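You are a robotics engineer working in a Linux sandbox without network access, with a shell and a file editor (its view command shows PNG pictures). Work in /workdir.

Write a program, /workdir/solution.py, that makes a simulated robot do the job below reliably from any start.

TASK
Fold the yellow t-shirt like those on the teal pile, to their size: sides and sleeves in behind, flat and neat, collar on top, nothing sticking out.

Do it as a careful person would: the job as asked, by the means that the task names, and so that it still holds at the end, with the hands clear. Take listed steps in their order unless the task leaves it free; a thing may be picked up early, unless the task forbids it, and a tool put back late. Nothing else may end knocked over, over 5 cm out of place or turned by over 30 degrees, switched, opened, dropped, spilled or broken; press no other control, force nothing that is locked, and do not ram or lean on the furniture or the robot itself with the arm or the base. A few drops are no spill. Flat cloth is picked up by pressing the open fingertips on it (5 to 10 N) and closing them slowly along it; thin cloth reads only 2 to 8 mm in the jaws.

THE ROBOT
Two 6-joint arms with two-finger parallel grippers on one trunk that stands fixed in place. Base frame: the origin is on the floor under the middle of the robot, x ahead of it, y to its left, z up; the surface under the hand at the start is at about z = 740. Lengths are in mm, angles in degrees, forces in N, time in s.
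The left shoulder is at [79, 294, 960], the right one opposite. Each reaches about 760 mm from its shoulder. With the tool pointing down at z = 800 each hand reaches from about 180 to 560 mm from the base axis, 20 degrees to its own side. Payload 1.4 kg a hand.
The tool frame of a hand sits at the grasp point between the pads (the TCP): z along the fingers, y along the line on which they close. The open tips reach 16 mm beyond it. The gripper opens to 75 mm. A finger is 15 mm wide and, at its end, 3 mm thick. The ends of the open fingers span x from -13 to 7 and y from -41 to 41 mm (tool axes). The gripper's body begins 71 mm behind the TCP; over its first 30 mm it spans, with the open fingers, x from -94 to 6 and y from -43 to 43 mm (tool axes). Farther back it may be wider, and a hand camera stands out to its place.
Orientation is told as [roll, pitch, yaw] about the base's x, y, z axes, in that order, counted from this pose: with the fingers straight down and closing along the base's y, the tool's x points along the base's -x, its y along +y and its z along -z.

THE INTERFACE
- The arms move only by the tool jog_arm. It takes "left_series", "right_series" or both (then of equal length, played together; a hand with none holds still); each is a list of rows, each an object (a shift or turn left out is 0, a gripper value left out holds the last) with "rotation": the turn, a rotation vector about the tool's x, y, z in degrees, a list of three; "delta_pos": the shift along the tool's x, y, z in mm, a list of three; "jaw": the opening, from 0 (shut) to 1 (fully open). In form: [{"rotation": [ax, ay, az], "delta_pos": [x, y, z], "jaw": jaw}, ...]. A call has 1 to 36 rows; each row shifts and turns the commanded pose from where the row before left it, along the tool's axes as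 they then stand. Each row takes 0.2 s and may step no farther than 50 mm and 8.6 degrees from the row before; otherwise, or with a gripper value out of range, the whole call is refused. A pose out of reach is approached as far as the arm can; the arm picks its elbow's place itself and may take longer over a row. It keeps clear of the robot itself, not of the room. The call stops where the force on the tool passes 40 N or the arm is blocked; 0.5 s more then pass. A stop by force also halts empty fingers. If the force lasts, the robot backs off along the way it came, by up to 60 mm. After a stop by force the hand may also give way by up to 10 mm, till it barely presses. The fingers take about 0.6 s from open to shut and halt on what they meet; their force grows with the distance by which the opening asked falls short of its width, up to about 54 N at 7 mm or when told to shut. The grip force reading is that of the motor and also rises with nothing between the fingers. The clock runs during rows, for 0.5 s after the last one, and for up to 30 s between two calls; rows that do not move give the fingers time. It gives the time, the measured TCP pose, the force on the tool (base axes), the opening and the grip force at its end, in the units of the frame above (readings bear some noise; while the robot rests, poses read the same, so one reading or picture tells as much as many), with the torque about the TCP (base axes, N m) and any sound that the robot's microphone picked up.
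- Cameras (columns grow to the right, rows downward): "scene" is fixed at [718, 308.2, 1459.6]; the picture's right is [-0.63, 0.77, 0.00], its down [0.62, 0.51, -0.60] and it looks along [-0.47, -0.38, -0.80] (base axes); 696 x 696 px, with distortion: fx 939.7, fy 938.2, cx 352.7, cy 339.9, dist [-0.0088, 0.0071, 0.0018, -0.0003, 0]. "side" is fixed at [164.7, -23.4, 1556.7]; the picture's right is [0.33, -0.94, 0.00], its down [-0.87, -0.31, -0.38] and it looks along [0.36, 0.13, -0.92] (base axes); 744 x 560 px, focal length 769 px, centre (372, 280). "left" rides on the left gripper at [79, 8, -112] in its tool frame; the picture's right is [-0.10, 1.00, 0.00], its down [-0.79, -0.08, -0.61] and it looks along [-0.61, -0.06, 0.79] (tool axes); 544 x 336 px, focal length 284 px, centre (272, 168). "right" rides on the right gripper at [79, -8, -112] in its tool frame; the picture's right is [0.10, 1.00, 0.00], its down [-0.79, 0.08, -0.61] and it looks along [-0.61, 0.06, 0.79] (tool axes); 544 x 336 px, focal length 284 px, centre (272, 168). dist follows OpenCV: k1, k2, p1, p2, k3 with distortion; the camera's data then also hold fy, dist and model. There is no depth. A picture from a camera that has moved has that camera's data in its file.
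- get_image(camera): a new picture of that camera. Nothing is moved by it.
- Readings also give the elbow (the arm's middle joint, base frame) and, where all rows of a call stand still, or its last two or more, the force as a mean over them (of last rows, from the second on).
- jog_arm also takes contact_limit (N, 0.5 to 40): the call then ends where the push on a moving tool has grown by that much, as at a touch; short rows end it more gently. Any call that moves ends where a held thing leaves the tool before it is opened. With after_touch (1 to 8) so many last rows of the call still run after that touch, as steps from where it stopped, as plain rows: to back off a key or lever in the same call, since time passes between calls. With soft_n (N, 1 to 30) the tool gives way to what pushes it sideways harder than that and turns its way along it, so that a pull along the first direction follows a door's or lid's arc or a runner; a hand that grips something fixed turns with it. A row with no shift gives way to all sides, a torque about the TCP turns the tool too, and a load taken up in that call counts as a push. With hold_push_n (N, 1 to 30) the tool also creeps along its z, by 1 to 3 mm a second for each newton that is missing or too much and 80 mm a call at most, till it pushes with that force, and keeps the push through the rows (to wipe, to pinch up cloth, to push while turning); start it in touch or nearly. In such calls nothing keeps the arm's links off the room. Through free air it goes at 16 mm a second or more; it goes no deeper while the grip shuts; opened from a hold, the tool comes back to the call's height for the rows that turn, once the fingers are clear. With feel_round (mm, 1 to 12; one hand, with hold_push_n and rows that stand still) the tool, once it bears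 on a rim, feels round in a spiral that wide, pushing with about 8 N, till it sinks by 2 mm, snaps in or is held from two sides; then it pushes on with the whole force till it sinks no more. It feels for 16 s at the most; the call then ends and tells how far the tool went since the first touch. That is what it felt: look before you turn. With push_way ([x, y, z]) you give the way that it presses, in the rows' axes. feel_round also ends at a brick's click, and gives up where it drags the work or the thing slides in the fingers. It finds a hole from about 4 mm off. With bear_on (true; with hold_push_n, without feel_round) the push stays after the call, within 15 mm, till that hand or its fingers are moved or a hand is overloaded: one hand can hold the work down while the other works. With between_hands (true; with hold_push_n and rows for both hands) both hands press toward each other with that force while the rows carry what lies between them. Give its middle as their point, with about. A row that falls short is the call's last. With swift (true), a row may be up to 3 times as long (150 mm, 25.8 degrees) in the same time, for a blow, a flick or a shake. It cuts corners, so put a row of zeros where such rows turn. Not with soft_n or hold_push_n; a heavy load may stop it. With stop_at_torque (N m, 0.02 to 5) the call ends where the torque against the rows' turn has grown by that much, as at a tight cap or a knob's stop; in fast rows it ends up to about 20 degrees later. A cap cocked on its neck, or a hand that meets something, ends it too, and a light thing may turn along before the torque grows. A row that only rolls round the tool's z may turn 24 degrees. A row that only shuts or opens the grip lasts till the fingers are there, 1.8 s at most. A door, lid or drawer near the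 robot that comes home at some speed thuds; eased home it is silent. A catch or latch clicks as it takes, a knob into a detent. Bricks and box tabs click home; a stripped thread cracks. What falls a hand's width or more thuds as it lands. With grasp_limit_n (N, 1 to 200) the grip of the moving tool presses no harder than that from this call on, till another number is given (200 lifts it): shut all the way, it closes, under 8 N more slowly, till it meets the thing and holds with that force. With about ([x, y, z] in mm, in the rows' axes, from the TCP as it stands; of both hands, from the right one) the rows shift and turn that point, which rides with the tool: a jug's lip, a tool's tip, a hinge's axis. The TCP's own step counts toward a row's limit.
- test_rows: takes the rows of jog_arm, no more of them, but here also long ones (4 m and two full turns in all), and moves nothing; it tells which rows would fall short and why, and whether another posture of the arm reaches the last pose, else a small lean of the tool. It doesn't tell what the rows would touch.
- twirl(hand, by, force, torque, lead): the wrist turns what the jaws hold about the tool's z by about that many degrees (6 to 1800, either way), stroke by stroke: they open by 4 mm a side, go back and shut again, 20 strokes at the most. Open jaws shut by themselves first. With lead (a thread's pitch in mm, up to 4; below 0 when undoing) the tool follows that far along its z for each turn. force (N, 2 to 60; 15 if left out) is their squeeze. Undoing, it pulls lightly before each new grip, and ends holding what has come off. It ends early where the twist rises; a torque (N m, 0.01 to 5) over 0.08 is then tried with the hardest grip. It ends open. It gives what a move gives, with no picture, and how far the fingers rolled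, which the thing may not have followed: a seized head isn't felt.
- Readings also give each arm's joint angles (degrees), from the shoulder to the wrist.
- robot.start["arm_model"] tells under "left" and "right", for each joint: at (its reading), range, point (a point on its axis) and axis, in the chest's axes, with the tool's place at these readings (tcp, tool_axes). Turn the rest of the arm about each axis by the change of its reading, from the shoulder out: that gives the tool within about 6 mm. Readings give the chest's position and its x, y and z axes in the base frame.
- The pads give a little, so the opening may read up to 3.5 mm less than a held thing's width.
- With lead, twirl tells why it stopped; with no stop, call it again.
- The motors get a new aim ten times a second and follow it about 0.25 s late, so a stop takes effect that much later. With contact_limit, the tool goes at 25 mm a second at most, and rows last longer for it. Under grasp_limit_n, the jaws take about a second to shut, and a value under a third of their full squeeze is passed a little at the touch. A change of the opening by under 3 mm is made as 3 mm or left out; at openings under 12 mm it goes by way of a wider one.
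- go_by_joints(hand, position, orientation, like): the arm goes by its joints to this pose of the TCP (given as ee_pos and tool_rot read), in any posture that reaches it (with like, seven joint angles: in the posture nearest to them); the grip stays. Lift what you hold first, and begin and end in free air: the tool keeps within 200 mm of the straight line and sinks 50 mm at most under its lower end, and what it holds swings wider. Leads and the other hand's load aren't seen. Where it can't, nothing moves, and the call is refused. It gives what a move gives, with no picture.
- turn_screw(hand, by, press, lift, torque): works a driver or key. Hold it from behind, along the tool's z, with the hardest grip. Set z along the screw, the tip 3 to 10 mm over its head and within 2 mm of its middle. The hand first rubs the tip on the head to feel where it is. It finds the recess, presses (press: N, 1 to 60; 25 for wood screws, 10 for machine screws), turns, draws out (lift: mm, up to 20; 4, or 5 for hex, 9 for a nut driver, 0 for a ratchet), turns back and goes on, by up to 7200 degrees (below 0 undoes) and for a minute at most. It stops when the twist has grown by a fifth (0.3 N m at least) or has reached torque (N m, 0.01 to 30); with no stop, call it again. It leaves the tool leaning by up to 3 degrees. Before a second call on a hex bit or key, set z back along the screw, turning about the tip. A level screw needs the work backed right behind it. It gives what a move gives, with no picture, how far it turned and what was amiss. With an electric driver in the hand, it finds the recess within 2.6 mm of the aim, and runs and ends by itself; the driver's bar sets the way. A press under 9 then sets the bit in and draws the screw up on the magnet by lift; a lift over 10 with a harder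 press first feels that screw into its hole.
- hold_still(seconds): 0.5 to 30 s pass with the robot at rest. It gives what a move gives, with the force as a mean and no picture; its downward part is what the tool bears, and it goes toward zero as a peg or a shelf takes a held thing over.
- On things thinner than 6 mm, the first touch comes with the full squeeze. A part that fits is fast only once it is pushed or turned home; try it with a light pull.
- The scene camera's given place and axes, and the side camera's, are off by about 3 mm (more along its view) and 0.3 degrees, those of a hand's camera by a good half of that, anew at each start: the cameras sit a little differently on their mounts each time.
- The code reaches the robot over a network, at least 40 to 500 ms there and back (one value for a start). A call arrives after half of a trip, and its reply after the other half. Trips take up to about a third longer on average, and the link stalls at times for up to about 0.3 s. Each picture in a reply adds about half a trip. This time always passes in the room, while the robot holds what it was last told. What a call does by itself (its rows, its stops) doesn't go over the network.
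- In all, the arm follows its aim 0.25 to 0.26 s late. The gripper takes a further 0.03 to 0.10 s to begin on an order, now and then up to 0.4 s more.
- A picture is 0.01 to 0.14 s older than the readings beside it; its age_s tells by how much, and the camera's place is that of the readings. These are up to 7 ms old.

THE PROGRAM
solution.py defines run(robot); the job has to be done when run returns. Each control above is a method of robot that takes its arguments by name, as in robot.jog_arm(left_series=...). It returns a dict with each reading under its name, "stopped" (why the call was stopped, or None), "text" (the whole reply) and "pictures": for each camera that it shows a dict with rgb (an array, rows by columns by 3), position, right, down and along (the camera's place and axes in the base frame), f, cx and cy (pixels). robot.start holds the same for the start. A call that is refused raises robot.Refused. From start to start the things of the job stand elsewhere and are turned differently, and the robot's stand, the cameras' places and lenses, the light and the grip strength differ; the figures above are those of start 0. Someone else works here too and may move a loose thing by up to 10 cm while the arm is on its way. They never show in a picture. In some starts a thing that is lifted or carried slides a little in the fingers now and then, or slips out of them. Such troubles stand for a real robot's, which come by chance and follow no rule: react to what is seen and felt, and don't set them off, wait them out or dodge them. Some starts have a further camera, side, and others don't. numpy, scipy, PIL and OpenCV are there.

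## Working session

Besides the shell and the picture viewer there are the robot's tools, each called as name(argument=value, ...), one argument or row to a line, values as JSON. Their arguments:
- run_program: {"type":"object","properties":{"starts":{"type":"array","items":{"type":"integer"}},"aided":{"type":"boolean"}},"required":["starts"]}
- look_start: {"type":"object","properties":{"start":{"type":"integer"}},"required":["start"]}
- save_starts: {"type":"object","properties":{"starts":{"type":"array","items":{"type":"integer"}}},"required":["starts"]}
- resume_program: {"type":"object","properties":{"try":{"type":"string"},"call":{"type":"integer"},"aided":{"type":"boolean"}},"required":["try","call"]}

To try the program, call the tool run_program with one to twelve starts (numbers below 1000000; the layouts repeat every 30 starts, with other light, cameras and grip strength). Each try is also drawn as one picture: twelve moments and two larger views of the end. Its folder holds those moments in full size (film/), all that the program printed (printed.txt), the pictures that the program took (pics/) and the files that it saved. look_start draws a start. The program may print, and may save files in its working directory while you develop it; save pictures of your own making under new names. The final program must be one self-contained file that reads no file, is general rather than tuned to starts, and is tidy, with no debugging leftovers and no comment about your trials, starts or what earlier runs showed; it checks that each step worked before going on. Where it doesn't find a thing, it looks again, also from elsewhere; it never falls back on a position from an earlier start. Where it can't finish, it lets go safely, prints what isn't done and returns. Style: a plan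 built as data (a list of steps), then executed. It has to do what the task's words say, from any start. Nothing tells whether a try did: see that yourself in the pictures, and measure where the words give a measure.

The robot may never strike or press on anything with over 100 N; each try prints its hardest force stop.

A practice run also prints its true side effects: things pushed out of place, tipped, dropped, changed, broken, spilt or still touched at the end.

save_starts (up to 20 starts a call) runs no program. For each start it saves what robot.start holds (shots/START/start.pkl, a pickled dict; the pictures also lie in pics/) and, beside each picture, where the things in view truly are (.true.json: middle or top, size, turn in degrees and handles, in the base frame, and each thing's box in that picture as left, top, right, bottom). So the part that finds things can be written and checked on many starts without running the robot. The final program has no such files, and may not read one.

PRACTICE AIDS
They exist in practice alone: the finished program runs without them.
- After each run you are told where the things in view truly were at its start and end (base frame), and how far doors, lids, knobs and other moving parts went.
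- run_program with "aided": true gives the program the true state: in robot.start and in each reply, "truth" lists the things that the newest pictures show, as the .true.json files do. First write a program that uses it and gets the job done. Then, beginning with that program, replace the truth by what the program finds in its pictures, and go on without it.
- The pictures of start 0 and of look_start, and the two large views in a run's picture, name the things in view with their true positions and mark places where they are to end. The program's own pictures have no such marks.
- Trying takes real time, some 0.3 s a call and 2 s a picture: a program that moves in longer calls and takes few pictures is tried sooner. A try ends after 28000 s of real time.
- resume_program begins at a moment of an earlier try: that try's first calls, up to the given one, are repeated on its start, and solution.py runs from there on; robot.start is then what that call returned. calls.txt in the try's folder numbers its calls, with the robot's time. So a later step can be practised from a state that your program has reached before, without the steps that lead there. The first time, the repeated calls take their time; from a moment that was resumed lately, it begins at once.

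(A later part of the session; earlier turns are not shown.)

View /workdir/view/z.png

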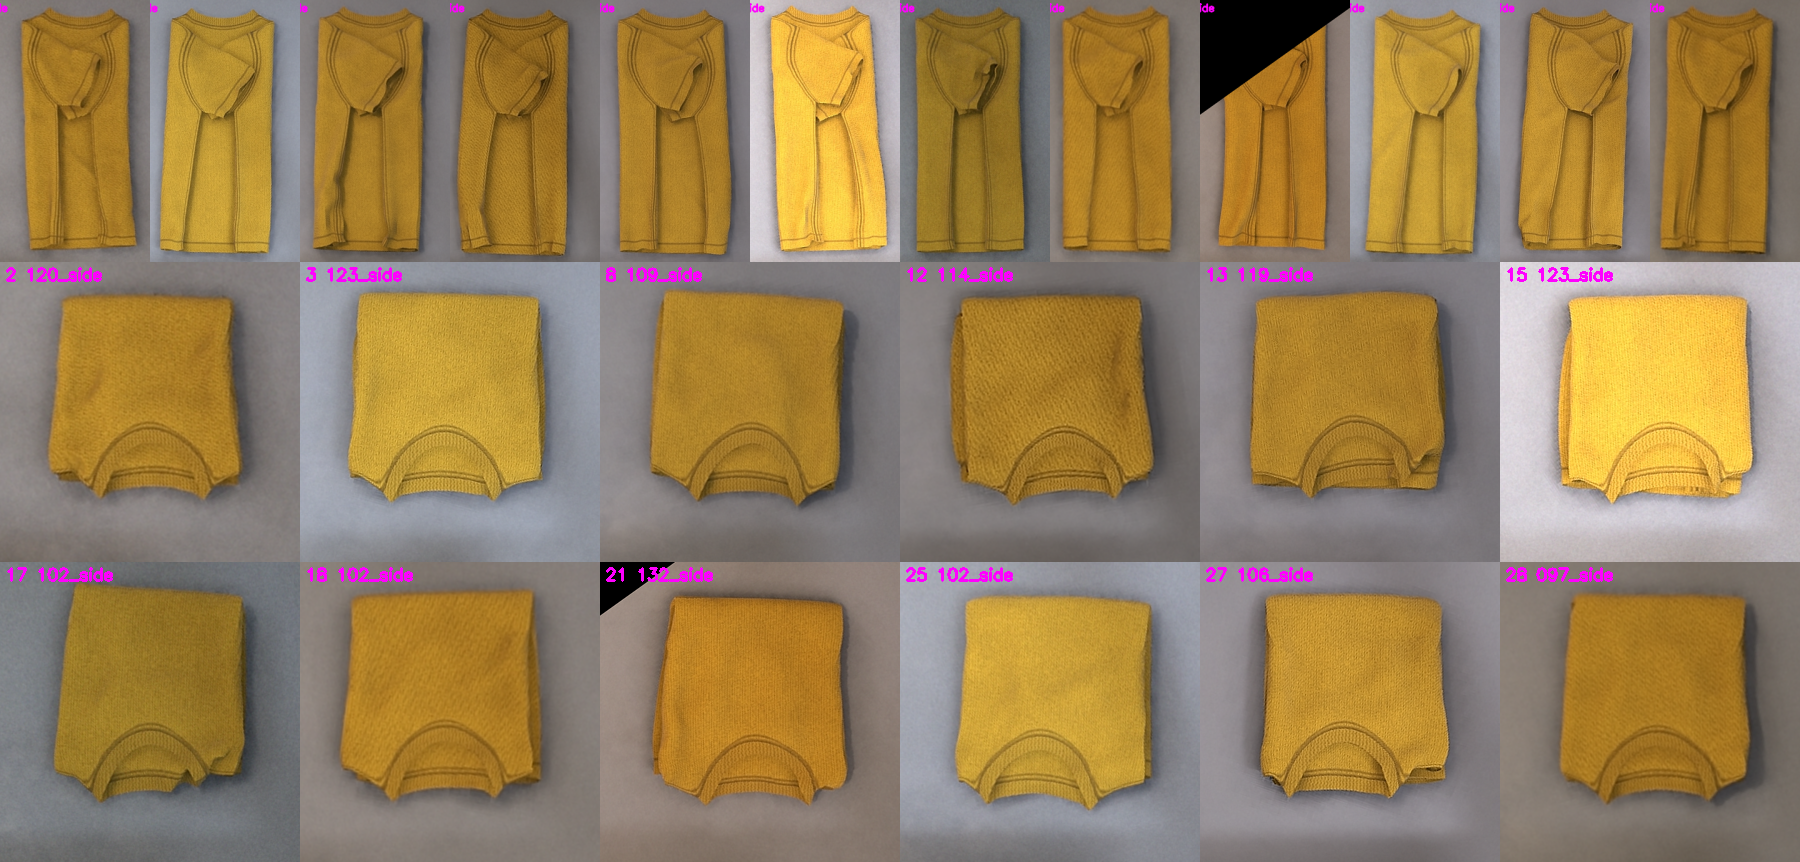

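```bash
cd /workdir && cp main.py solution.py && wc -l solution.py && sed -n 1,430p solution.py
```

```text
849 solution.py
"""Fold the yellow t-shirt like the teal ones: both sides in, then the collar end over.

The shirt lies on its face. On it, s runs from the hem away from the robot and t to the left of its middle
line. A hand's position is that of its fingertips. Lengths are in mm, angles in degrees, forces in N.
"""
import re
from collections import Counter, namedtuple
from contextlib import suppress
from functools import partial

import cv2
import numpy as np
from scipy.optimize import minimize
from scipy.spatial.transform import Rotation

X, Y, UP = np.eye(3)
SIGN = {"left": 1, "right": -1}
OTHER = {"left": "right", "right": "left"}
HANDS = tuple(SIGN)

TABLE = 740.0
TIP = np.array([0.0, 0.0, 16.0])  # the fingertips, from the TCP in tool axes
FULL_OPENING = 75.0
ROWS = 36  # in one call of jog_arm
NEAREST = 275.0  # x at which an upright hand still clears the trunk
LOW_ELBOW, HIGH_ELBOW = 39, 53  # least bends: to keep its reach, and to pass over the other arm's wrist

# Half the shirt's pattern (s, t): hem, armpit, cuff, shoulder, collar.
PATTERN = np.array([(0, 0), (0, 150), (229, 151), (215, 186), (295, 237), (352, 142),
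                    (383, 70), (397, 50), (386, 28), (382, 0)], float)
CUFF = PATTERN[4] - PATTERN[3]
LENGTH = PATTERN[:, 0].max()
STAGES = [(), ("left",), ("right",), ("left", "right"), ("left", "right", "collar")]  # by the folds made
MODEL = np.array([199.0, 180.0])  # length and width of the folded teal shirts
CREASE = 84.0  # t of the side creases; they spread to the model's width in the last fold
LANDING_LIMIT = 63.0  # t beyond which a pinch leaves so narrow a flap that it springs back

GAP = 7.0  # between the outer fingertip and the cloth's edge before a pinch
PINCH_FORCE = 7.0
PRESS_FORCE = 4.0
PATS = [(41, 60, 5), (86, 32, 0), (128, 32, 0), (173, 45, 0)]  # s, t and outward stroke

# Where the hem's middle has to lie (x, y) for both hands to reach what they take next.
STANDS = {"right": (270, 8), "left": (266, -8), "collar": (262, 0), "packet": (285, 0)}
PILE_CLEARANCE = 36.0
TRIES = 4


class Trouble(Exception):
    """A step did not go as planned."""


class Slipped(Trouble):
    """The cloth left the fingers."""


# ---------------------------------------------------------------- geometry

def heading(degrees):
    return np.array([np.cos(np.radians(degrees)), np.sin(np.radians(degrees)), 0.0])


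def turn_matrix(vector):
    return Rotation.from_rotvec(vector, degrees=True).as_matrix()


def turn_between(a, b):
    return Rotation.from_matrix(a.T @ b).as_rotvec(degrees=True)


def from_rpy(roll, pitch, yaw):
    return Rotation.from_euler("xyz", [roll, pitch, yaw], degrees=True).as_matrix() @ np.diag([-1.0, 1.0, -1.0])


def attitude(yaw, tilt=0.0, roll=0.0):
    """Tool axes with the fingers pointing down, tilted forward and rolled to their left."""
    return Rotation.from_euler("ZXY", [yaw, roll, -tilt], degrees=True).as_matrix() @ from_rpy(0, 0, 0)


def lean(tool):
    return np.degrees(np.arccos(np.clip(-tool[2, 2], -1, 1)))


class Frame:
    """Where the shirt lies: the middle of its hem and the heading of its middle line."""

    def __init__(self, origin, angle):
        self.origin = np.array([origin[0], origin[1], TABLE])
        self.angle = float(angle)
        self.u, self.v = heading(angle), heading(angle + 90)

    def at(self, s, t, height=0.0):
        return self.origin + np.multiply.outer(s, self.u) + np.multiply.outer(t, self.v) + height * UP

    def local(self, point):
        return (point - self.origin) @ self.u, (point - self.origin) @ self.v

    def toward(self, other, part):
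        return Frame(self.origin + (other.origin - self.origin) * part, self.angle + (other.angle - self.angle) * part)


class Grid:
    """A raster over a frame, with rows along s and columns along t."""

    def __init__(self, s_from, s_to, half_width, cell):
        self.cell = cell
        self.s, self.t = np.meshgrid(np.arange(s_from, s_to + 0.1, cell),
                                     np.arange(-half_width, half_width + 0.1, cell), indexing="ij")

    def pixels(self, s, t):
        return (np.stack([t - self.t[0, 0], s - self.s[0, 0]], -1) / self.cell).astype(np.float32)

    def fill(self, polygon):
        corners = np.round(self.pixels(*polygon.T) * 16).astype(np.int32)
        return cv2.fillPoly(np.zeros(self.s.shape, np.uint8), [corners], 1, shift=4) > 0

    def read(self, image, s, t):
        pixels = self.pixels(*np.atleast_2d(s, t))
        return cv2.remap(np.float32(image), pixels, None, cv2.INTER_LINEAR, borderMode=cv2.BORDER_REPLICATE)


def outline(folded):
    """The shirt's outline (s, t) with the named folds made."""
    crease = MODEL[1] / 2 if "collar" in folded else CREASE
    shoulder = np.interp(crease, PATTERN[6:4:-1, 1], PATTERN[6:4:-1, 0])
    narrow = np.vstack([(0, 0), (0, crease), (shoulder, crease), PATTERN[6:]])
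    left, right = ((narrow if side in folded else PATTERN) * (1, sign) for side, sign in SIGN.items())
    points = np.vstack([left, right[::-1]])
    if "collar" in folded:
        points[:, 0] = np.minimum(LENGTH - points[:, 0], MODEL[0])
    return points


def thickness(folded):
    return 15.0 if "collar" in folded else 3.0 + 2.0 * len(folded)


# ---------------------------------------------------------------- arms

Pose = namedtuple("Pose", "tip tool jaw", defaults=[None, None])


def row_between(old, new):
    """The row of jog_arm that takes a hand from one pose to the next."""
    travel = new.tip - old.tip - (new.tool - old.tool) @ TIP
    row = {"delta_pos": (old.tool.T @ travel).tolist(), "rotation": turn_between(old.tool, new.tool).tolist()}
    return row if new.jaw is None else dict(row, jaw=float(new.jaw) / FULL_OPENING)


class Arm:
    """Kinematics and springiness of one arm."""
    JOINTS = [0, 1, 3, 4, 5, 6]
    STIFFNESS = np.array([70.0, 65.0, 70.0, 14.0, 10.0, 10.0])  # N m per radian

    def __init__(self, model, chest):
        self.home, self.limits, self.axes, points = (
            np.array(model[key], float)[self.JOINTS] for key in ("at", "range", "axis", "point"))
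        self.points = points + chest
        self.tool = np.array(model["tool_axes"]).T
        self.tip = np.array(model["tcp"]) + chest + self.tool @ TIP

    def forward(self, angles):
        """Fingertip, tool axes, Jacobian and joint places at these joint angles."""
        turn, shift, axes, points = np.eye(3), np.zeros(3), [], []
        for axis, point, step in zip(self.axes, self.points, turn_matrix(self.axes * (angles - self.home)[:, None])):
            axes.append(turn @ axis)
            points.append(turn @ point + shift)
            shift, turn = shift + turn @ (point - step @ point), turn @ step
        tip = turn @ self.tip + shift
        return tip, turn @ self.tool, np.hstack([np.cross(axes, tip - points), axes]).T, np.array(points)

    def inverse(self, tip, tool):
        angles, weight = self.home, np.repeat([1.0, 200.0], 3)
        for _ in range(60):
            at, axes, jacobian, _ = self.forward(angles)
            error = np.r_[tip - at, Rotation.from_matrix(tool @ axes.T).as_rotvec()] * weight
            if np.linalg.norm(error) < 0.1:
                break
            j = jacobian * weight[:, None]
            step = np.degrees(j.T @ np.linalg.solve(j @ j.T + 25 * np.eye(6), error))
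            angles = np.clip(angles + step * min(1, 20 / np.abs(step).max()), *self.limits.T)
        return angles

    def elbow_bend(self, tip, tool):
        return self.inverse(tip, tool)[2]

    def reaching(self, tip, yaw, tilt, bend=LOW_ELBOW):
        """Tool axes for this fingertip place, tilted more if the elbow would bend less than this."""
        while tilt < 45 and self.elbow_bend(tip, attitude(yaw, tilt)) < bend:
            tilt += 2
        return attitude(yaw, tilt)

    def eased(self, tip, tool):
        """These tool axes, leant a little away from the shoulder if the elbow would be too straight."""
        axis = np.cross(tip - self.points[0], UP)
        for _ in range(6):
            if self.elbow_bend(tip, tool) >= LOW_ELBOW:
                break
            tool = turn_matrix(1.5 * axis / np.linalg.norm(axis)) @ tool
        return tool

    def pressing(self, pose, force):
        """The pose to command so that the soft arm presses straight down at this pose."""
        angles = self.inverse(pose.tip, pose.tool)
        at, axes, jacobian, _ = self.forward(angles)
        sunk, sunk_axes, _, _ = self.forward(angles - np.degrees(jacobian[2] * force / 1000 / self.STIFFNESS))
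        return Pose(pose.tip + sunk - at, sunk_axes @ axes.T @ pose.tool, pose.jaw)


class Hands:
    """Moves the hands through poses in the base frame."""

    def __init__(self, robot):
        self.robot, self.reading = robot, robot.start
        chest = np.array(robot.start["chest position"])
        self.arm = {h: Arm(robot.start["arm_model"][h], chest) for h in HANDS}
        self.aim = {h: self.measured(h) for h in HANDS}
        self.parked = False

    def measured(self, hand):
        tool = from_rpy(*self.reading[hand + "_tool_rot"])
        return Pose(np.array(self.reading[hand + "_ee_pos"]) + tool @ TIP, tool, self.reading[hand + "_gripper_width"])

    def holds(self, hand):
        return 0.8 < self.measured(hand).jaw < 12

    def subdivide(self, ways, step):
        """The hands' ways from their present aims on, cut into equally many steps of one row each."""
        steps = {h: [self.aim[h]] for h in ways}
        for poses in zip(*ways.values()):
            legs = {}
            for h, pose in zip(ways, poses):
                start = steps[h][-1]
                turn = np.zeros(3) if pose.tool is None else turn_between(start.tool, pose.tool)
                legs[h] = start, pose.tip - start.tip, turn, pose.jaw
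            count = 1 + int(max(max(np.linalg.norm(shift) / step, np.linalg.norm(turn) / 8.3)
                                for _, shift, turn, _ in legs.values()))
            for h, (start, shift, turn, jaw) in legs.items():
                steps[h] += [Pose(start.tip + shift * part, start.tool @ turn_matrix(turn * part), jaw)
                             for part in np.arange(1, count + 1) / count]
        return {h: way[1:] for h, way in steps.items()}

    def jog(self, ways):
        """One call of jog_arm, with a row for each pose."""
        series = {h + "_series": list(map(row_between, [self.aim[h], *way], way)) for h, way in ways.items()}
        try:
            self.reading = self.robot.jog_arm(**series)
        except self.robot.Refused as refusal:
            raise Trouble(refusal) from refusal
        self.aim.update({h: way[-1] for h, way in ways.items()})

    def follow(self, ways, step=44):
        """Run the hands through lists of poses, passing over a few that they cannot reach."""
        self.parked, skips = False, 0
        while ways and all(ways.values()):
            ways = self.subdivide(ways, step)
            self.jog({h: way[:ROWS] for h, way in ways.items()})
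            done, stopped = ROWS, self.reading["stopped"]
            if stopped:
                self.aim.update({h: self.measured(h) for h in ways})
                raise (Slipped if "left the tool" in stopped else Trouble)(stopped)
            short = dict(re.findall(r"(left|right) hand out of reach.*?row (\d+)", self.reading["text"]))
            if short:
                done, skips = min(map(int, short.values())), skips + 1
                self.aim.update({h: self.measured(h) if h in short else way[done - 1] for h, way in ways.items()})
                if skips > 3 or all(len(way) <= done for way in ways.values()):
                    if max(np.linalg.norm(way[-1].tip - self.aim[h].tip) for h, way in ways.items()) > 30:
                        raise Trouble("a hand could not reach its place")
                    return
            ways = {h: way[done:] for h, way in ways.items()}

    def move(self, poses, step=44):
        self.follow({h: [pose] for h, pose in poses.items()}, step)

    def approach(self, poses, rise, sideways):
        """Come down to these poses from above and from each hand's own side."""
        self.follow({h: [pose._replace(tip=pose.tip + rise * UP + sideways * SIGN[h] * Y), pose]
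                     for h, pose in poses.items()})

    def set_jaws(self, hands, opening):
        self.move({h: self.aim[h]._replace(jaw=opening) for h in hands})

    def touch(self, poses):
        """Set the fingertips lightly down at these poses; returns where they came to rest."""
        self.move({h: Pose(np.r_[pose.tip[:2], TABLE - 2 + lean(pose.tool) / 4], pose.tool)
                   for h, pose in poses.items()}, step=12)
        return {h: Pose(self.measured(h).tip - 2 * UP, pose.tool) for h, pose in poses.items()}

    def park(self):
        """Lift the hands and take them out to the sides, clear of the table and the cameras' view."""
        rest = {h: Pose(np.array([270.0, sign * 480, 930]), attitude(sign * 30)) for h, sign in SIGN.items()}
        for _ in range(4):
            if self.parked:
                return
            lift = {h: (UP + 0.4 * sign * Y) * max(0, TABLE + 100 - self.aim[h].tip[2]) for h, sign in SIGN.items()}
            with suppress(Trouble):
                self.follow({h: [Pose(self.aim[h].tip + lift[h]), rest[h]] for h in HANDS})
            astray = [h for h in HANDS if np.linalg.norm(self.measured(h).tip - rest[h].tip) > 9
                      or np.linalg.norm(turn_between(self.measured(h).tool, rest[h].tool)) > 2]
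            self.aim.update({h: self.measured(h) for h in astray})
            self.parked = not astray

    def let_go(self):
        with suppress(Trouble):
            self.set_jaws(HANDS, 30)
        self.park()

    def links(self):
        """Capsules (end, end, radius) that enclose the arms."""
        for h in HANDS:
            tip, tool, _, joints = self.arm[h].forward(np.array(self.reading[h + "_joint angles"])[Arm.JOINTS])
            chain = list(joints) + [tip - 100 * tool[:, 2]]
            yield from ((a, b, 65) for a, b in zip(chain, chain[1:]))
            yield chain[-1], tip, 45
            yield tip + tool @ (-10, -70, -100), tip + tool @ (-10, 70, -100), 45
            yield tip + tool @ (110, 0, -130), tip + tool @ (-70, 0, -100), 50


# ---------------------------------------------------------------- seeing

class View:
    """One picture as evidence for each cloth: 1 where it shows, -1 where not, 0 where hidden."""

    def __init__(self, picture):
        self.picture = picture
        self.axes = np.column_stack([picture[axis] for axis in ("right", "down", "along")])
        red, green, blue = np.moveaxis(cv2.GaussianBlur(picture["rgb"].astype(np.float32), (0, 0), 0.7), -1, 0)
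        total = red + green + blue + 25
        self.maps = {"yellow": np.clip(((np.minimum(red, 1.35 * green) - blue) / total - 0.22) / 0.08, -1, 1),
                     "teal": np.clip(((np.minimum(green, 1.35 * blue) - red) / total - 0.08) / 0.03, -1, 1)}
        self.hidden = np.zeros(total.shape, np.uint8)

    def project(self, points):
        p = self.picture
        x, y, depth = np.moveaxis((points - p["position"]) @ self.axes, -1, 0)
        x, y = np.clip([x, y] / np.maximum(depth, 1.0), -2, 2)
        k1, k2, p1, p2, k3 = p["dist"] if p.get("dist") is not None else np.zeros(5)
        r2 = x * x + y * y
        k = 1 + r2 * (k1 + r2 * (k2 + r2 * k3))
        x, y = x * k + 2 * p1 * x * y + p2 * (r2 + 2 * x * x), y * k + p1 * (r2 + 2 * y * y) + 2 * p2 * x * y
        return np.stack([p["f"] * x + p["cx"], p.get("fy", p["f"]) * y + p["cy"]], -1).astype(np.float32), depth

    def sample(self, colour, points):
        pixels, _ = self.project(points)
        hidden = cv2.remap(self.hidden, pixels, None, cv2.INTER_NEAREST, borderValue=1)
        told = cv2.remap(self.maps[colour], pixels, None, cv2.INTER_LINEAR, borderMode=cv2.BORDER_REPLICATE)
        return told * (1 - hidden)

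    def hide_links(self, links):
        p = self.picture
        rows, columns = np.indices(self.hidden.shape)[:, 2::4, 2::4]
        rays = np.stack([columns - p["cx"], rows - p["cy"], np.full(rows.shape, p["f"])], -1) @ self.axes.T
        rays /= np.linalg.norm(rays, axis=-1, keepdims=True)
        blocked = np.zeros(rows.shape, np.uint8)
        for a, b, radius in links:
            balls = np.linspace(a, b, 12) - p["position"]
            blocked |= np.any(np.maximum(rays @ balls.T, 0) ** 2 > np.sum(balls ** 2, 1) - radius ** 2, -1)
        self.hidden = cv2.resize(blocked, self.hidden.shape[::-1], interpolation=cv2.INTER_NEAREST)
        self.hidden[self.maps["yellow"] > 0.9] = 0
        return self

    def hide_gripper(self, pose):
        finger = np.array([(9, -2, 2), (9, 5, 2), (-15, -2, 2), (-15, 5, 2),
                           (9, -2, -75), (9, 34, -75), (-50, -2, -75), (-50, 34, -75)]) + pose.jaw / 2 * Y
        body = np.array([(x, y, -82) for x in (6, -94) for y in (-60, 60)])
        for corners in (finger, finger * (1, -1, 1), body):
            pixels, _ = self.project(pose.tip + corners @ pose.tool.T)
            cv2.fillConvexPoly(self.hidden, cv2.convexHull(pixels.astype(np.int32)), 1)
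        return self

    def align(self, guesses):
        """Turn this camera by the few degrees that make it agree best with one of these guesses at the shirt."""
        axes = self.axes

        def discord(turn, points, known):
            self.axes = turn_matrix(turn) @ axes
            return turn @ turn + np.maximum(-known * self.sample("yellow", points), 0).sum()

        fits = []
        for shirt in guesses:
            known = cv2.GaussianBlur(np.float32(shirt.shape) * 2 - 1, (0, 0), 6)
            fits.append(minimize(discord, np.zeros(3), (shirt.points[::4, ::4], known[::4, ::4]), "Powell",
                                 bounds=[(-8, 8)] * 3, options={"xtol": 0.05, "ftol": 0.01}))
        self.axes = turn_matrix(min(fits, key=lambda fit: fit.fun).x) @ axes


def evidence(views, colour, points):
    """What the first of the views that sees each point tells about it."""
    told = np.zeros(points.shape[:-1], np.float32)
    for view in views:
        told = np.where(told == 0, view.sample(colour, points), told)
    return told


def fit_outline(views, folded, guess, cell, reach, turns):
    """The frame near the guess in which the outline with these folds best explains the yellow, and its score."""
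    inner, outer = Grid(-24, 420, 264, cell), Grid(-24 - reach, 420 + reach, 264 + reach, cell)
    corners = outline(folded)
    template = cv2.GaussianBlur(np.float32(inner.fill(corners)), (0, 0), 4 / cell)
    middle, fits = corners[:, 0].max() / 2, []
    for angle in guess.angle + turns:
        frame = Frame(guess.at(middle, 0) - middle * heading(angle), angle)
        told = evidence(views, "yellow", frame.at(outer.s, outer.t, thickness(folded)))
        scores = cv2.matchTemplate(told, template, cv2.TM_CCORR)
        shift = np.array(np.unravel_index(scores.argmax(), scores.shape)) * cell - reach
        fits.append((scores.max(), Frame(frame.at(*shift), angle)))
    return max(fits, key=lambda fit: fit[0])


class Shirt:
    """The shirt as the views show it: its frame, its folds and its shape, filled in by the pattern where hidden."""
    GRID = Grid(-70, 460, 300, 1.0)

    def __init__(self, views, stages=STAGES):
        fits = {folded: fit_outline(views, folded, Frame((270, 0), 0), 6.0, 300, np.arange(-45, 46, 5))
                for folded in stages}
        self.folded = max(fits, key=lambda folded: fits[folded][0])
        _, rough = fit_outline(views, self.folded, fits[self.folded][1], 2.0, 16, np.arange(-4, 5))
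        _, self.frame = fit_outline(views, self.folded, rough, 1.0, 3, np.arange(-2, 3) / 3)
        self.points = self.frame.at(self.GRID.s, self.GRID.t, thickness(self.folded))
        told, expected = evidence(views, "yellow", self.points), self.GRID.fill(outline(self.folded))
        cloth = cv2.morphologyEx(np.uint8(np.where(told == 0, expected, told > 0)), cv2.MORPH_OPEN, np.ones((3, 3)))
        _, parts = cv2.connectedComponents(cloth)
        self.shape = parts == np.bincount(parts[expected], minlength=2)[1:].argmax() + 1
        self.in_view, self.seen = np.mean(told[expected] != 0), np.mean(told[expected] > 0)
        self.likeness = np.sum(self.shape & expected) / np.sum(self.shape | expected)

    def edge(self, side, s_from, s_to):
        """How far the cloth reaches to one side between these distances from the hem."""
        band = self.shape & (self.GRID.s >= s_from) & (self.GRID.s <= s_to)
```

```bash
cd /workdir && sed -n 430,900p solution.py
```

```text
        band = self.shape & (self.GRID.s >= s_from) & (self.GRID.s <= s_to)
        return np.max(SIGN[side] * self.GRID.t[band], initial=0)

    def farthest(self, along, across):
        """The point (s, t) of the cloth that lies farthest in a direction."""
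        s, t = self.GRID.s[self.shape], self.GRID.t[self.shape]
        far = np.argsort(s * along + t * across)[-20:]
        return np.array([s[far].mean(), t[far].mean()])

    def size(self):
        return np.array([np.ptp(self.GRID.s[self.shape]), np.ptp(self.GRID.t[self.shape])])

    def covers(self, points):
        return self.GRID.read(self.shape, *self.frame.local(points))

    def rim(self, near, outward):
        """The cloth's edge, sought close to this point along this direction."""
        ray = near + np.arange(-30, 21.0)[:, None] * outward
        return ray[np.flatnonzero(self.covers(ray) > 0.5).max(initial=0)]


class Job:
    """The robot and what it knows."""
    ROOM = Grid(100, 900, 700, 4.0)

    def __init__(self, robot):
        self.robot, self.hands = robot, Hands(robot)
        self.cameras = [name for name in ("side", "scene") if name in robot.start["pictures"]]
        self.shirt, self.teal = None, np.zeros(self.ROOM.s.shape)
        self.close_up = self.surveyed = self.patted = False

    def view(self, camera):
        view = View(self.robot.get_image(camera=camera)["pictures"][camera])
        if camera in HANDS:
            return view.hide_gripper(self.hands.measured(camera))
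        return view.hide_links(self.hands.links())

    def overhead_view(self, hand):
        """What a hand sees of its side of the table from above."""
        sign = SIGN[hand]
        with suppress(Trouble):
            self.hands.move({hand: Pose(np.array([430.0, sign * 240, 990]), attitude(-sign * 85), FULL_OPENING)})
        view = self.view(hand)
        self.hands.park()
        return view

    def note_pile(self, views, within=True):
        teal = evidence(views, "teal", Frame((0, 0), 0).at(self.ROOM.s, self.ROOM.t, 25))
        self.teal = np.where((teal != 0) & within, teal, self.teal)

    def look(self):
        """Find the shirt and the pile. Where the fixed cameras show too little of the shirt, the hands look too."""
        self.hands.park()
        views = [self.view(name) for name in self.cameras]
        self.note_pile(views)
        self.shirt = Shirt(views)
        for h in HANDS:
            if self.close_up or self.shirt.in_view < 0.93 or self.shirt.seen < 0.6:
                view = self.overhead_view(h)
                if self.shirt.seen > 0.2:
                    view.align(Shirt(views, [folded]) for folded in STAGES)
                views.append(view)
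                self.shirt = Shirt(views)
        self.close_up = False

    def confirm(self):
        """Make sure that the shirt has not been moved since the last look."""
        yellow = self.view(self.cameras[0]).sample("yellow", self.shirt.points) > 0.9
        outside = cv2.distanceTransform(np.uint8(~self.shirt.shape), cv2.DIST_L2, 3)
        if np.sum(yellow & (outside > 7) & (outside < 40)) > 600:
            raise Trouble("the shirt has been moved")

    def room_to_pile(self, points):
        pile = cv2.morphologyEx(np.uint8(self.teal > 0), cv2.MORPH_OPEN, np.ones((5, 5)))
        distance = np.minimum(cv2.distanceTransform(1 - pile, cv2.DIST_L2, 5), 250) * self.ROOM.cell
        return self.ROOM.read(distance, points[:, 0], points[:, 1]).min()

    def true_offset(self, hand):
        """How far the fingertips truly are from where they read, by the cloth's edge in the hand's camera.

        The more the hand leans, the more its camera grazes the table and the less it tells of distance.
        """
        pose, view = self.hands.measured(hand), self.view(hand)
        tilt = lean(pose.tool)
        here = Frame(pose.tip, np.degrees(np.arctan2(-pose.tool[1, 0], -pose.tool[0, 0])))
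        near, wide, shifts = Grid(-70, 45, 55, 1.0), Grid(-100, 75, 97, 1.0), Grid(-30, 30, 42, 1.0)
        told = view.sample("yellow", here.at(near.s, near.t, 4 + tilt / 8))
        told *= np.exp(-((near.s + 0.7 * tilt) ** 2 + near.t ** 2) / (2 * 25.0 ** 2))
        known = cv2.GaussianBlur(2 * self.shirt.covers(here.at(wide.s, wide.t)) - 1, (0, 0), 1.5)
        fit = cv2.matchTemplate(known, told, cv2.TM_CCORR) / (np.abs(told).sum() + 1)
        best = np.argmax(fit - 4e-5 * (shifts.s ** 2 + shifts.t ** 2))
        if fit.flat[best] < 0.65:
            raise Trouble("the shirt is not where it was seen")
        return shifts.s.flat[best] / (1 + (tilt / 24) ** 2) * here.u + shifts.t.flat[best] * here.v


# ---------------------------------------------------------------- handling cloth

class Grasp(namedtuple("Grasp", "edge outward inset stance")):
    """A pinch astride the cloth's edge, the inner fingertip inset that far; stance gives tool axes for a place."""

    @property
    def middle(self):
        return self.edge + self.outward * (GAP - self.inset) / 2

    @property
    def opening(self):
        return self.inset + GAP

    def above(self, shift):
        tool = self.stance(self.middle)
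        return Pose(self.middle + shift + 0.4 * lean(tool) * UP, tool, self.opening)


def set_down(job, grasps):
    """Set the open fingertips astride the cloth's edge, guided by the hands' cameras.

    Returns the poses at which they rest, as read, and how far they truly are from there.
    """
    hands = job.hands
    hover = {h: g.above(17 * UP) for h, g in grasps.items()}
    hands.approach(hover, 25, 0)
    job.confirm()
    offset = {h: job.true_offset(h) for h in grasps}
    for _ in range(3):
        aims = {}
        for h, g in grasps.items():
            x, y, _ = hands.aim[h].tip + g.middle - offset[h] - hands.measured(h).tip
            tip = np.array([max(x, NEAREST), y, TABLE])
            aims[h] = Pose(np.r_[tip[:2], hover[h].tip[2]], g.stance(tip))
        hands.follow({h: [Pose(np.r_[hands.aim[h].tip[:2], aim.tip[2]]), aim] for h, aim in aims.items()})
        rest = hands.touch(aims)
        offset = {h: job.true_offset(h) for h in grasps}
        miss = {h: (rest[h].tip + offset[h] - g.middle) * (X + Y) for h, g in grasps.items()}
        if all(abs(miss[h] @ g.outward) < 4.5 and np.linalg.norm(miss[h]) < 10 for h, g in grasps.items()):
            break
    return rest, offset


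def gathering(arm, rest, grasp):
    """The way of a hand that presses on gently and shuts so that its inner fingertip stays where it is."""
    way = [arm.pressing(rest, part * PINCH_FORCE) for part in (0.1, 0.25, 0.45, 0.7, 1)]
    for jaw in np.r_[np.linspace(grasp.opening, 0, 11), 0]:
        tip = rest.tip - grasp.outward * (grasp.opening - max(jaw, 5)) / 2
        way.append(arm.pressing(Pose(tip, rest.tool, jaw), PINCH_FORCE))
    return way


def pinch(job, grasps):
    """Pinch up the cloth's edge with each hand; one that stays empty tries again a little deeper.

    Returns the poses of the shut fingertips, as read, and how far they truly are from there.
    """
    hands, offsets, empty = job.hands, {}, grasps
    hands.move({h: g.above(120 * UP + 90 * SIGN[h] * Y) for h, g in grasps.items()})
    for _ in range(3):
        rest, offset = set_down(job, empty)
        offsets.update(offset)
        with suppress(Slipped):
            hands.follow({h: gathering(hands.arm[h], rest[h], g) for h, g in empty.items()})
        hands.follow({h: [Pose(hands.measured(h).tip - UP, rest[h].tool, 0)] * 2 for h in empty})
        empty = {h: g._replace(inset=g.inset + 7) for h, g in grasps.items() if not hands.holds(h)}
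        if not empty:
            return {h: Pose(hands.measured(h).tip, hands.aim[h].tool) for h in grasps}, offsets
        hands.follow({h: [Pose(hands.aim[h].tip + 8 * UP, jaw=20), Pose(hands.aim[h].tip + 30 * UP)] for h in empty})
    raise Trouble("the pinch missed the cloth")


def arch(outward, radius, part, height, squareness):
    """The shift along an arch that takes a pinch over a fold line this far away; height is a share of that."""
    cos, sin = np.cos(np.pi * part), np.sin(np.pi * part)
    scale = radius * (abs(cos) ** squareness + abs(sin) ** squareness) ** (-1 / squareness)
    return outward * (scale * cos - radius) + UP * height * scale * sin


def carry(hands, ways, over):
    """Carry the pinched cloth along the ways. If it slips before this share of them, lay it back for a new try."""
    try:
        hands.follow(ways, step=30)
    except Slipped:
        hand, way = next(iter(ways.items()))
        reached = np.argmin([np.linalg.norm(pose.tip - hands.aim[hand].tip) for pose in way])
        if reached < over * len(way):
            hands.follow({h: [pose._replace(tip=pose.tip + 5 * UP) for pose in way[reached::-1]]
                          for h, way in ways.items()}, step=30)
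            raise
        hands.follow({h: way[reached:] for h, way in ways.items()}, step=30)


def lay_down(hands, strokes, opening):
    """Open the fingers and draw them off by these shifts, so that the pinched tucks unroll."""
    hands.set_jaws(strokes, opening)
    hands.follow({h: [Pose(hands.aim[h].tip + stroke + rise * (UP + 0.3 * SIGN[h] * Y)) for rise in (0, 37)]
                  for h, stroke in strokes.items()}, step=20)


def sticking_out(shirt, side):
    """The hands that have something to turn in on this side: its own the sleeve, the other the hem corner."""
    bands = {side: (180, LENGTH, CREASE + 55), OTHER[side]: (0, 60, CREASE + 20)}
    return [h for h, (s_from, s_to, limit) in bands.items() if shirt.edge(side, s_from, s_to) > limit]


def fold_side(job, side):
    """Turn one side in over the back, with one hand at the cuff and the other at the hem corner."""
    hands, shirt, frame, sign, helper = job.hands, job.shirt, job.shirt.frame, SIGN[side], OTHER[side]
    outward = sign * frame.v
    slant = sign * np.degrees(np.arctan2(CUFF[1], CUFF[0]))
    along_sleeve = heading(frame.angle + slant + sign * 90)
    cuff = shirt.rim(frame.at(*shirt.farthest(0.2, sign) - 0.22 * CUFF * (1, sign)), along_sleeve)
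    near_hem = np.clip(shirt.farthest(-1, 0.5 * sign)[0] + 12, 20, 35)
    hem = frame.at(near_hem, sign * shirt.edge(side, near_hem - 1, near_hem + 1))
    at_cuff = partial(hands.arm[side].reaching, yaw=frame.angle + slant, tilt=10, bend=HIGH_ELBOW)
    at_hem = partial(hands.arm[helper].eased, tool=attitude(frame.angle))
    grasps = {side: Grasp(cuff, along_sleeve, 32, at_cuff), helper: Grasp(hem, outward, 33, at_hem)}
    shut, offset = pinch(job, {h: grasps[h] for h in sticking_out(shirt, side) or HANDS})

    ways = {}
    for h, pose in shut.items():
        s, line, landing = (320, CREASE + 10, 22 * UP + 8 * frame.u) if h == side else (30, CREASE + 8, 16 * UP)
        if helper in shirt.folded:
            line += np.clip(CREASE - shirt.edge(helper, s, s), -6, 6)
        held = sign * frame.local(pose.tip + offset[h])[1]
        radius = max(held - line, (held - LANDING_LIMIT) / 2, 10)
        ways[h] = [pose]
        for part in np.arange(1, 13) / 12:
            tip = pose.tip + arch(outward, radius, part, 0.7, 1) + part * (landing + offset[h] / 2)
            if h == side:
                tilt = np.interp(part, (0, 1), (lean(pose.tool), 26))
                tool = hands.arm[h].reaching(tip, frame.angle + slant * np.cos(np.pi * part), tilt)
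            else:
                tool = attitude(frame.angle, 0, sign * 35 * part)
            ways[h].append(Pose(tip, tool))
    carry(hands, ways, over=0.45)
    inward = {side: heading(frame.angle - slant - sign * 90), helper: -outward}
    lay_down(hands, {h: 30 * inward[h] + 8 * UP for h in shut}, 22)


def fold_collar(job):
    """Roll the shoulders over onto the hem, low enough for the sleeves to stay in. The collar's front comes up."""
    hands, shirt, frame = job.hands, job.shirt, job.shirt.frame
    first_yaw, last_yaw, grasps = 55, 120, {}
    for h, sign in SIGN.items():
        corner = frame.at(*shirt.farthest(0.55, 0.83 * sign))
        stance = partial(hands.arm[h].reaching, yaw=frame.angle - sign * first_yaw, tilt=32)
        grasps[h] = Grasp(corner, heading(frame.angle + sign * (90 - first_yaw)), 36, stance)
    shut, offset = pinch(job, grasps)

    line, ways = shirt.farthest(1, 0)[0] / 2 - 3, {}
    for h, pose in shut.items():
        radius, sign = frame.local(pose.tip + offset[h] / 3)[0] - line, SIGN[h]
        ways[h] = [pose]
        for part in np.arange(1, 17) / 16:
            turned = (1 - np.cos(np.pi * part)) / 2
            tip = pose.tip + arch(frame.u, radius, part, 0.3, 3) + part * 30 * UP
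            yaw, tilt = (np.interp(turned, (0, 1), ends) for ends in ((first_yaw, last_yaw), (lean(pose.tool), 30)))
            tool = attitude(frame.angle - sign * yaw, tilt, sign * 20 * turned)
            ways[h].append(Pose(tip + 4 * turned * sign * frame.v, tool))
    carry(hands, ways, over=0.7)
    lay_down(hands, {h: 22 * heading(frame.angle + sign * 135) + 12 * UP for h, sign in SIGN.items()}, 26)


def pat(job):
    """Smooth the packet's shoulders outward and press it flat with the fingertips, up to the fold."""
    hands, frame = job.hands, job.shirt.frame

    def pose(hand, s, t, height):
        return Pose(frame.at(s, SIGN[hand] * t, height), attitude(-SIGN[hand] * 75, 32), 26)

    hands.approach({h: pose(h, *PATS[0][:2], 62) for h in HANDS}, 50, 90)
    job.confirm()
    for s, t, stroke in PATS:
        track = [(t, 55, 0)] + [(t, 24 - 12 * part, part) for part in (0, 0.25, 0.5, 0.75, 1)]
        track += [(t + stroke * part, 12, 1) for part in (0.5, 1, 1)] + [(t + stroke, 55, 0)]
        hands.follow({h: [hands.arm[h].pressing(pose(h, s, across, height), part * PRESS_FORCE)
                          for across, height, part in track] for h in HANDS}, step=20)
    job.patted = True


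def slide(job, goal):
    """Press on the shirt with both hands and slide it until its frame is the goal.

    Cloth that is pushed buckles, so each hand presses toward the end that leads on its side,
    and only a hand that pulls goes on beyond the goal to make up for its slip.
    """
    hands, frame, folded = job.hands, job.shirt.frame, job.shirt.folded
    middle, spots, pull = outline(folded)[:, 0].max() / 2 + 6, {}, {}
    for h, sign in SIGN.items():
        t = 50 if "collar" in folded else 62 if h in folded else 105
        way = goal.at(middle, sign * t) - frame.at(middle, sign * t)
        ahead, outward = np.array([frame.u, sign * frame.v]) @ way / max(np.linalg.norm(way), 10)
        s = min(middle * (1 + 0.49 * ahead), 560 - frame.origin[0])
        spots[h], pull[h] = (s, sign * max(t + 35 * min(outward, 0), 50)), min(1 + outward, 1.2)

    def pose(hand, part, height):
        now = frame.toward(goal, part)
        return Pose(now.at(*spots[hand], height), attitude(now.angle - SIGN[hand] * 45, 28), 36)

    above = {h: pose(h, 0, 40 + thickness(folded)) for h in HANDS}
    hands.approach(above, 70, 60)
    job.confirm()
    rest = hands.touch(above)
    distance = max(10, *(np.linalg.norm(goal.at(*spot) - frame.at(*spot)) for spot in spots.values()))
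    ends = {h: 1 + pull[h] * (0.05 + 8 / distance) for h in HANDS}
    tracks = {h: [pose(h, part, rest[h].tip[2] - TABLE) for part in np.linspace(0, end, int(distance / 10) + 3)]
              for h, end in ends.items()}
    hands.follow({h: [hands.arm[h].pressing(point, PRESS_FORCE) for point in tracks[h]] for h in HANDS}, step=15)
    hands.follow({h: [Pose(hands.measured(h).tip + rise * UP, tracks[h][-1].tool) for rise in (0, 30)]
                  for h in HANDS}, step=15)


# ---------------------------------------------------------------- the steps and their checks

def blind_sides(job):
    """The sides on which the pile may lie unseen where the shirt needs room."""
    room = job.ROOM
    if np.sum(job.teal > 0) * room.cell ** 2 > 0.85 * MODEL.prod():
        return []
    strips = {h: (abs(room.s - 430) < 180) & (abs(sign * room.t - 190) < 70) for h, sign in SIGN.items()}
    return [h for h, strip in strips.items() if np.mean(job.teal[strip] == 0) > 0.05]


def survey(job):
    for h in blind_sides(job):
        view = job.overhead_view(h)
        view.align([job.shirt])
        job.note_pile([view], within=SIGN[h] * job.ROOM.t > 0)
    job.surveyed = True


def is_surveyed(job):
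    return job.surveyed or not blind_sides(job)


def work_place(job, stand):
    """The frame for the shirt that comes nearest to a stand and keeps clear of the pile."""
    corners = outline(job.shirt.folded)
    rim = np.linspace(corners, np.roll(corners, 1, 0), 12).reshape(-1, 2)
    x, y = STANDS[stand]
    places = [Frame((x, y + aside), 0) for aside in sorted(range(-150, 151, 5), key=abs)]
    return max(places, key=lambda place: min(job.room_to_pile(place.at(*rim.T)), PILE_CLEARANCE))


def place(job, stand):
    slide(job, work_place(job, stand))


def is_placed(job, stand):
    frame = job.shirt.frame
    x, y, _ = frame.origin - work_place(job, stand).origin
    if stand == "packet":
        return x > -20
    leeway = 16 if stand in SIGN else 34
    return stand in job.shirt.folded or (abs(x) < 11 and abs(y) < leeway and abs(frame.angle) < 4)


def look_closer(job):
    job.close_up = True


def is_found(job):
    return job.shirt.seen > 0.5 and job.shirt.likeness > 0.6


def is_collar_folded(job):
    return "collar" in job.shirt.folded


def is_side_folded(job, side):
    return is_collar_folded(job) or (side in job.shirt.folded and not sticking_out(job.shirt, side))


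def is_patted(job):
    return job.patted


def is_like_model(job):
    return is_collar_folded(job) and job.shirt.likeness > 0.8 and np.all(np.abs(job.shirt.size() / MODEL - 1) < 0.15)


# ---------------------------------------------------------------- the plan

Step = namedtuple("Step", "name act done needed", defaults=[True])


def placing(name, stand):
    return Step(name, partial(place, stand=stand), partial(is_placed, stand=stand), needed=False)


PLAN = [
    Step("find the shirt", look_closer, is_found),
    Step("see how much room the pile leaves", survey, is_surveyed, needed=False),
    placing("lay the shirt ready for its right side", "right"),
    Step("fold the right side in", partial(fold_side, side="right"), partial(is_side_folded, side="right")),
    placing("lay the shirt ready for its left side", "left"),
    Step("fold the left side in", partial(fold_side, side="left"), partial(is_side_folded, side="left")),
    placing("lay the shirt ready for the last fold", "collar"),
    Step("fold the collar end over", fold_collar, is_collar_folded),
    placing("move the packet clear of the table's edge", "packet"),
    Step("pat the packet flat", pat, is_patted),
    Step("have the packet at the teal ones' size and shape", look_closer, is_like_model),
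]


def run(robot):
    """Look, take the first step of the plan that the shirt shows to be open, and look again."""
    job, tries = Job(robot), Counter()
    job.look()
    while open_steps := [step for step in PLAN if (step.needed or tries[step] < TRIES) and not step.done(job)]:
        step = open_steps[0]
        if tries[step] == TRIES:
            print("Not done:", "; ".join(step.name for step in open_steps if step.needed))
            return
        tries[step] += 1
        try:
            step.act(job)
        except Trouble as trouble:
            print(f"Could not {step.name}: {trouble}")
            job.hands.let_go()
        job.look()
    print("The shirt is folded to about {:.0f} x {:.0f} mm.".format(*job.shirt.size()))
```

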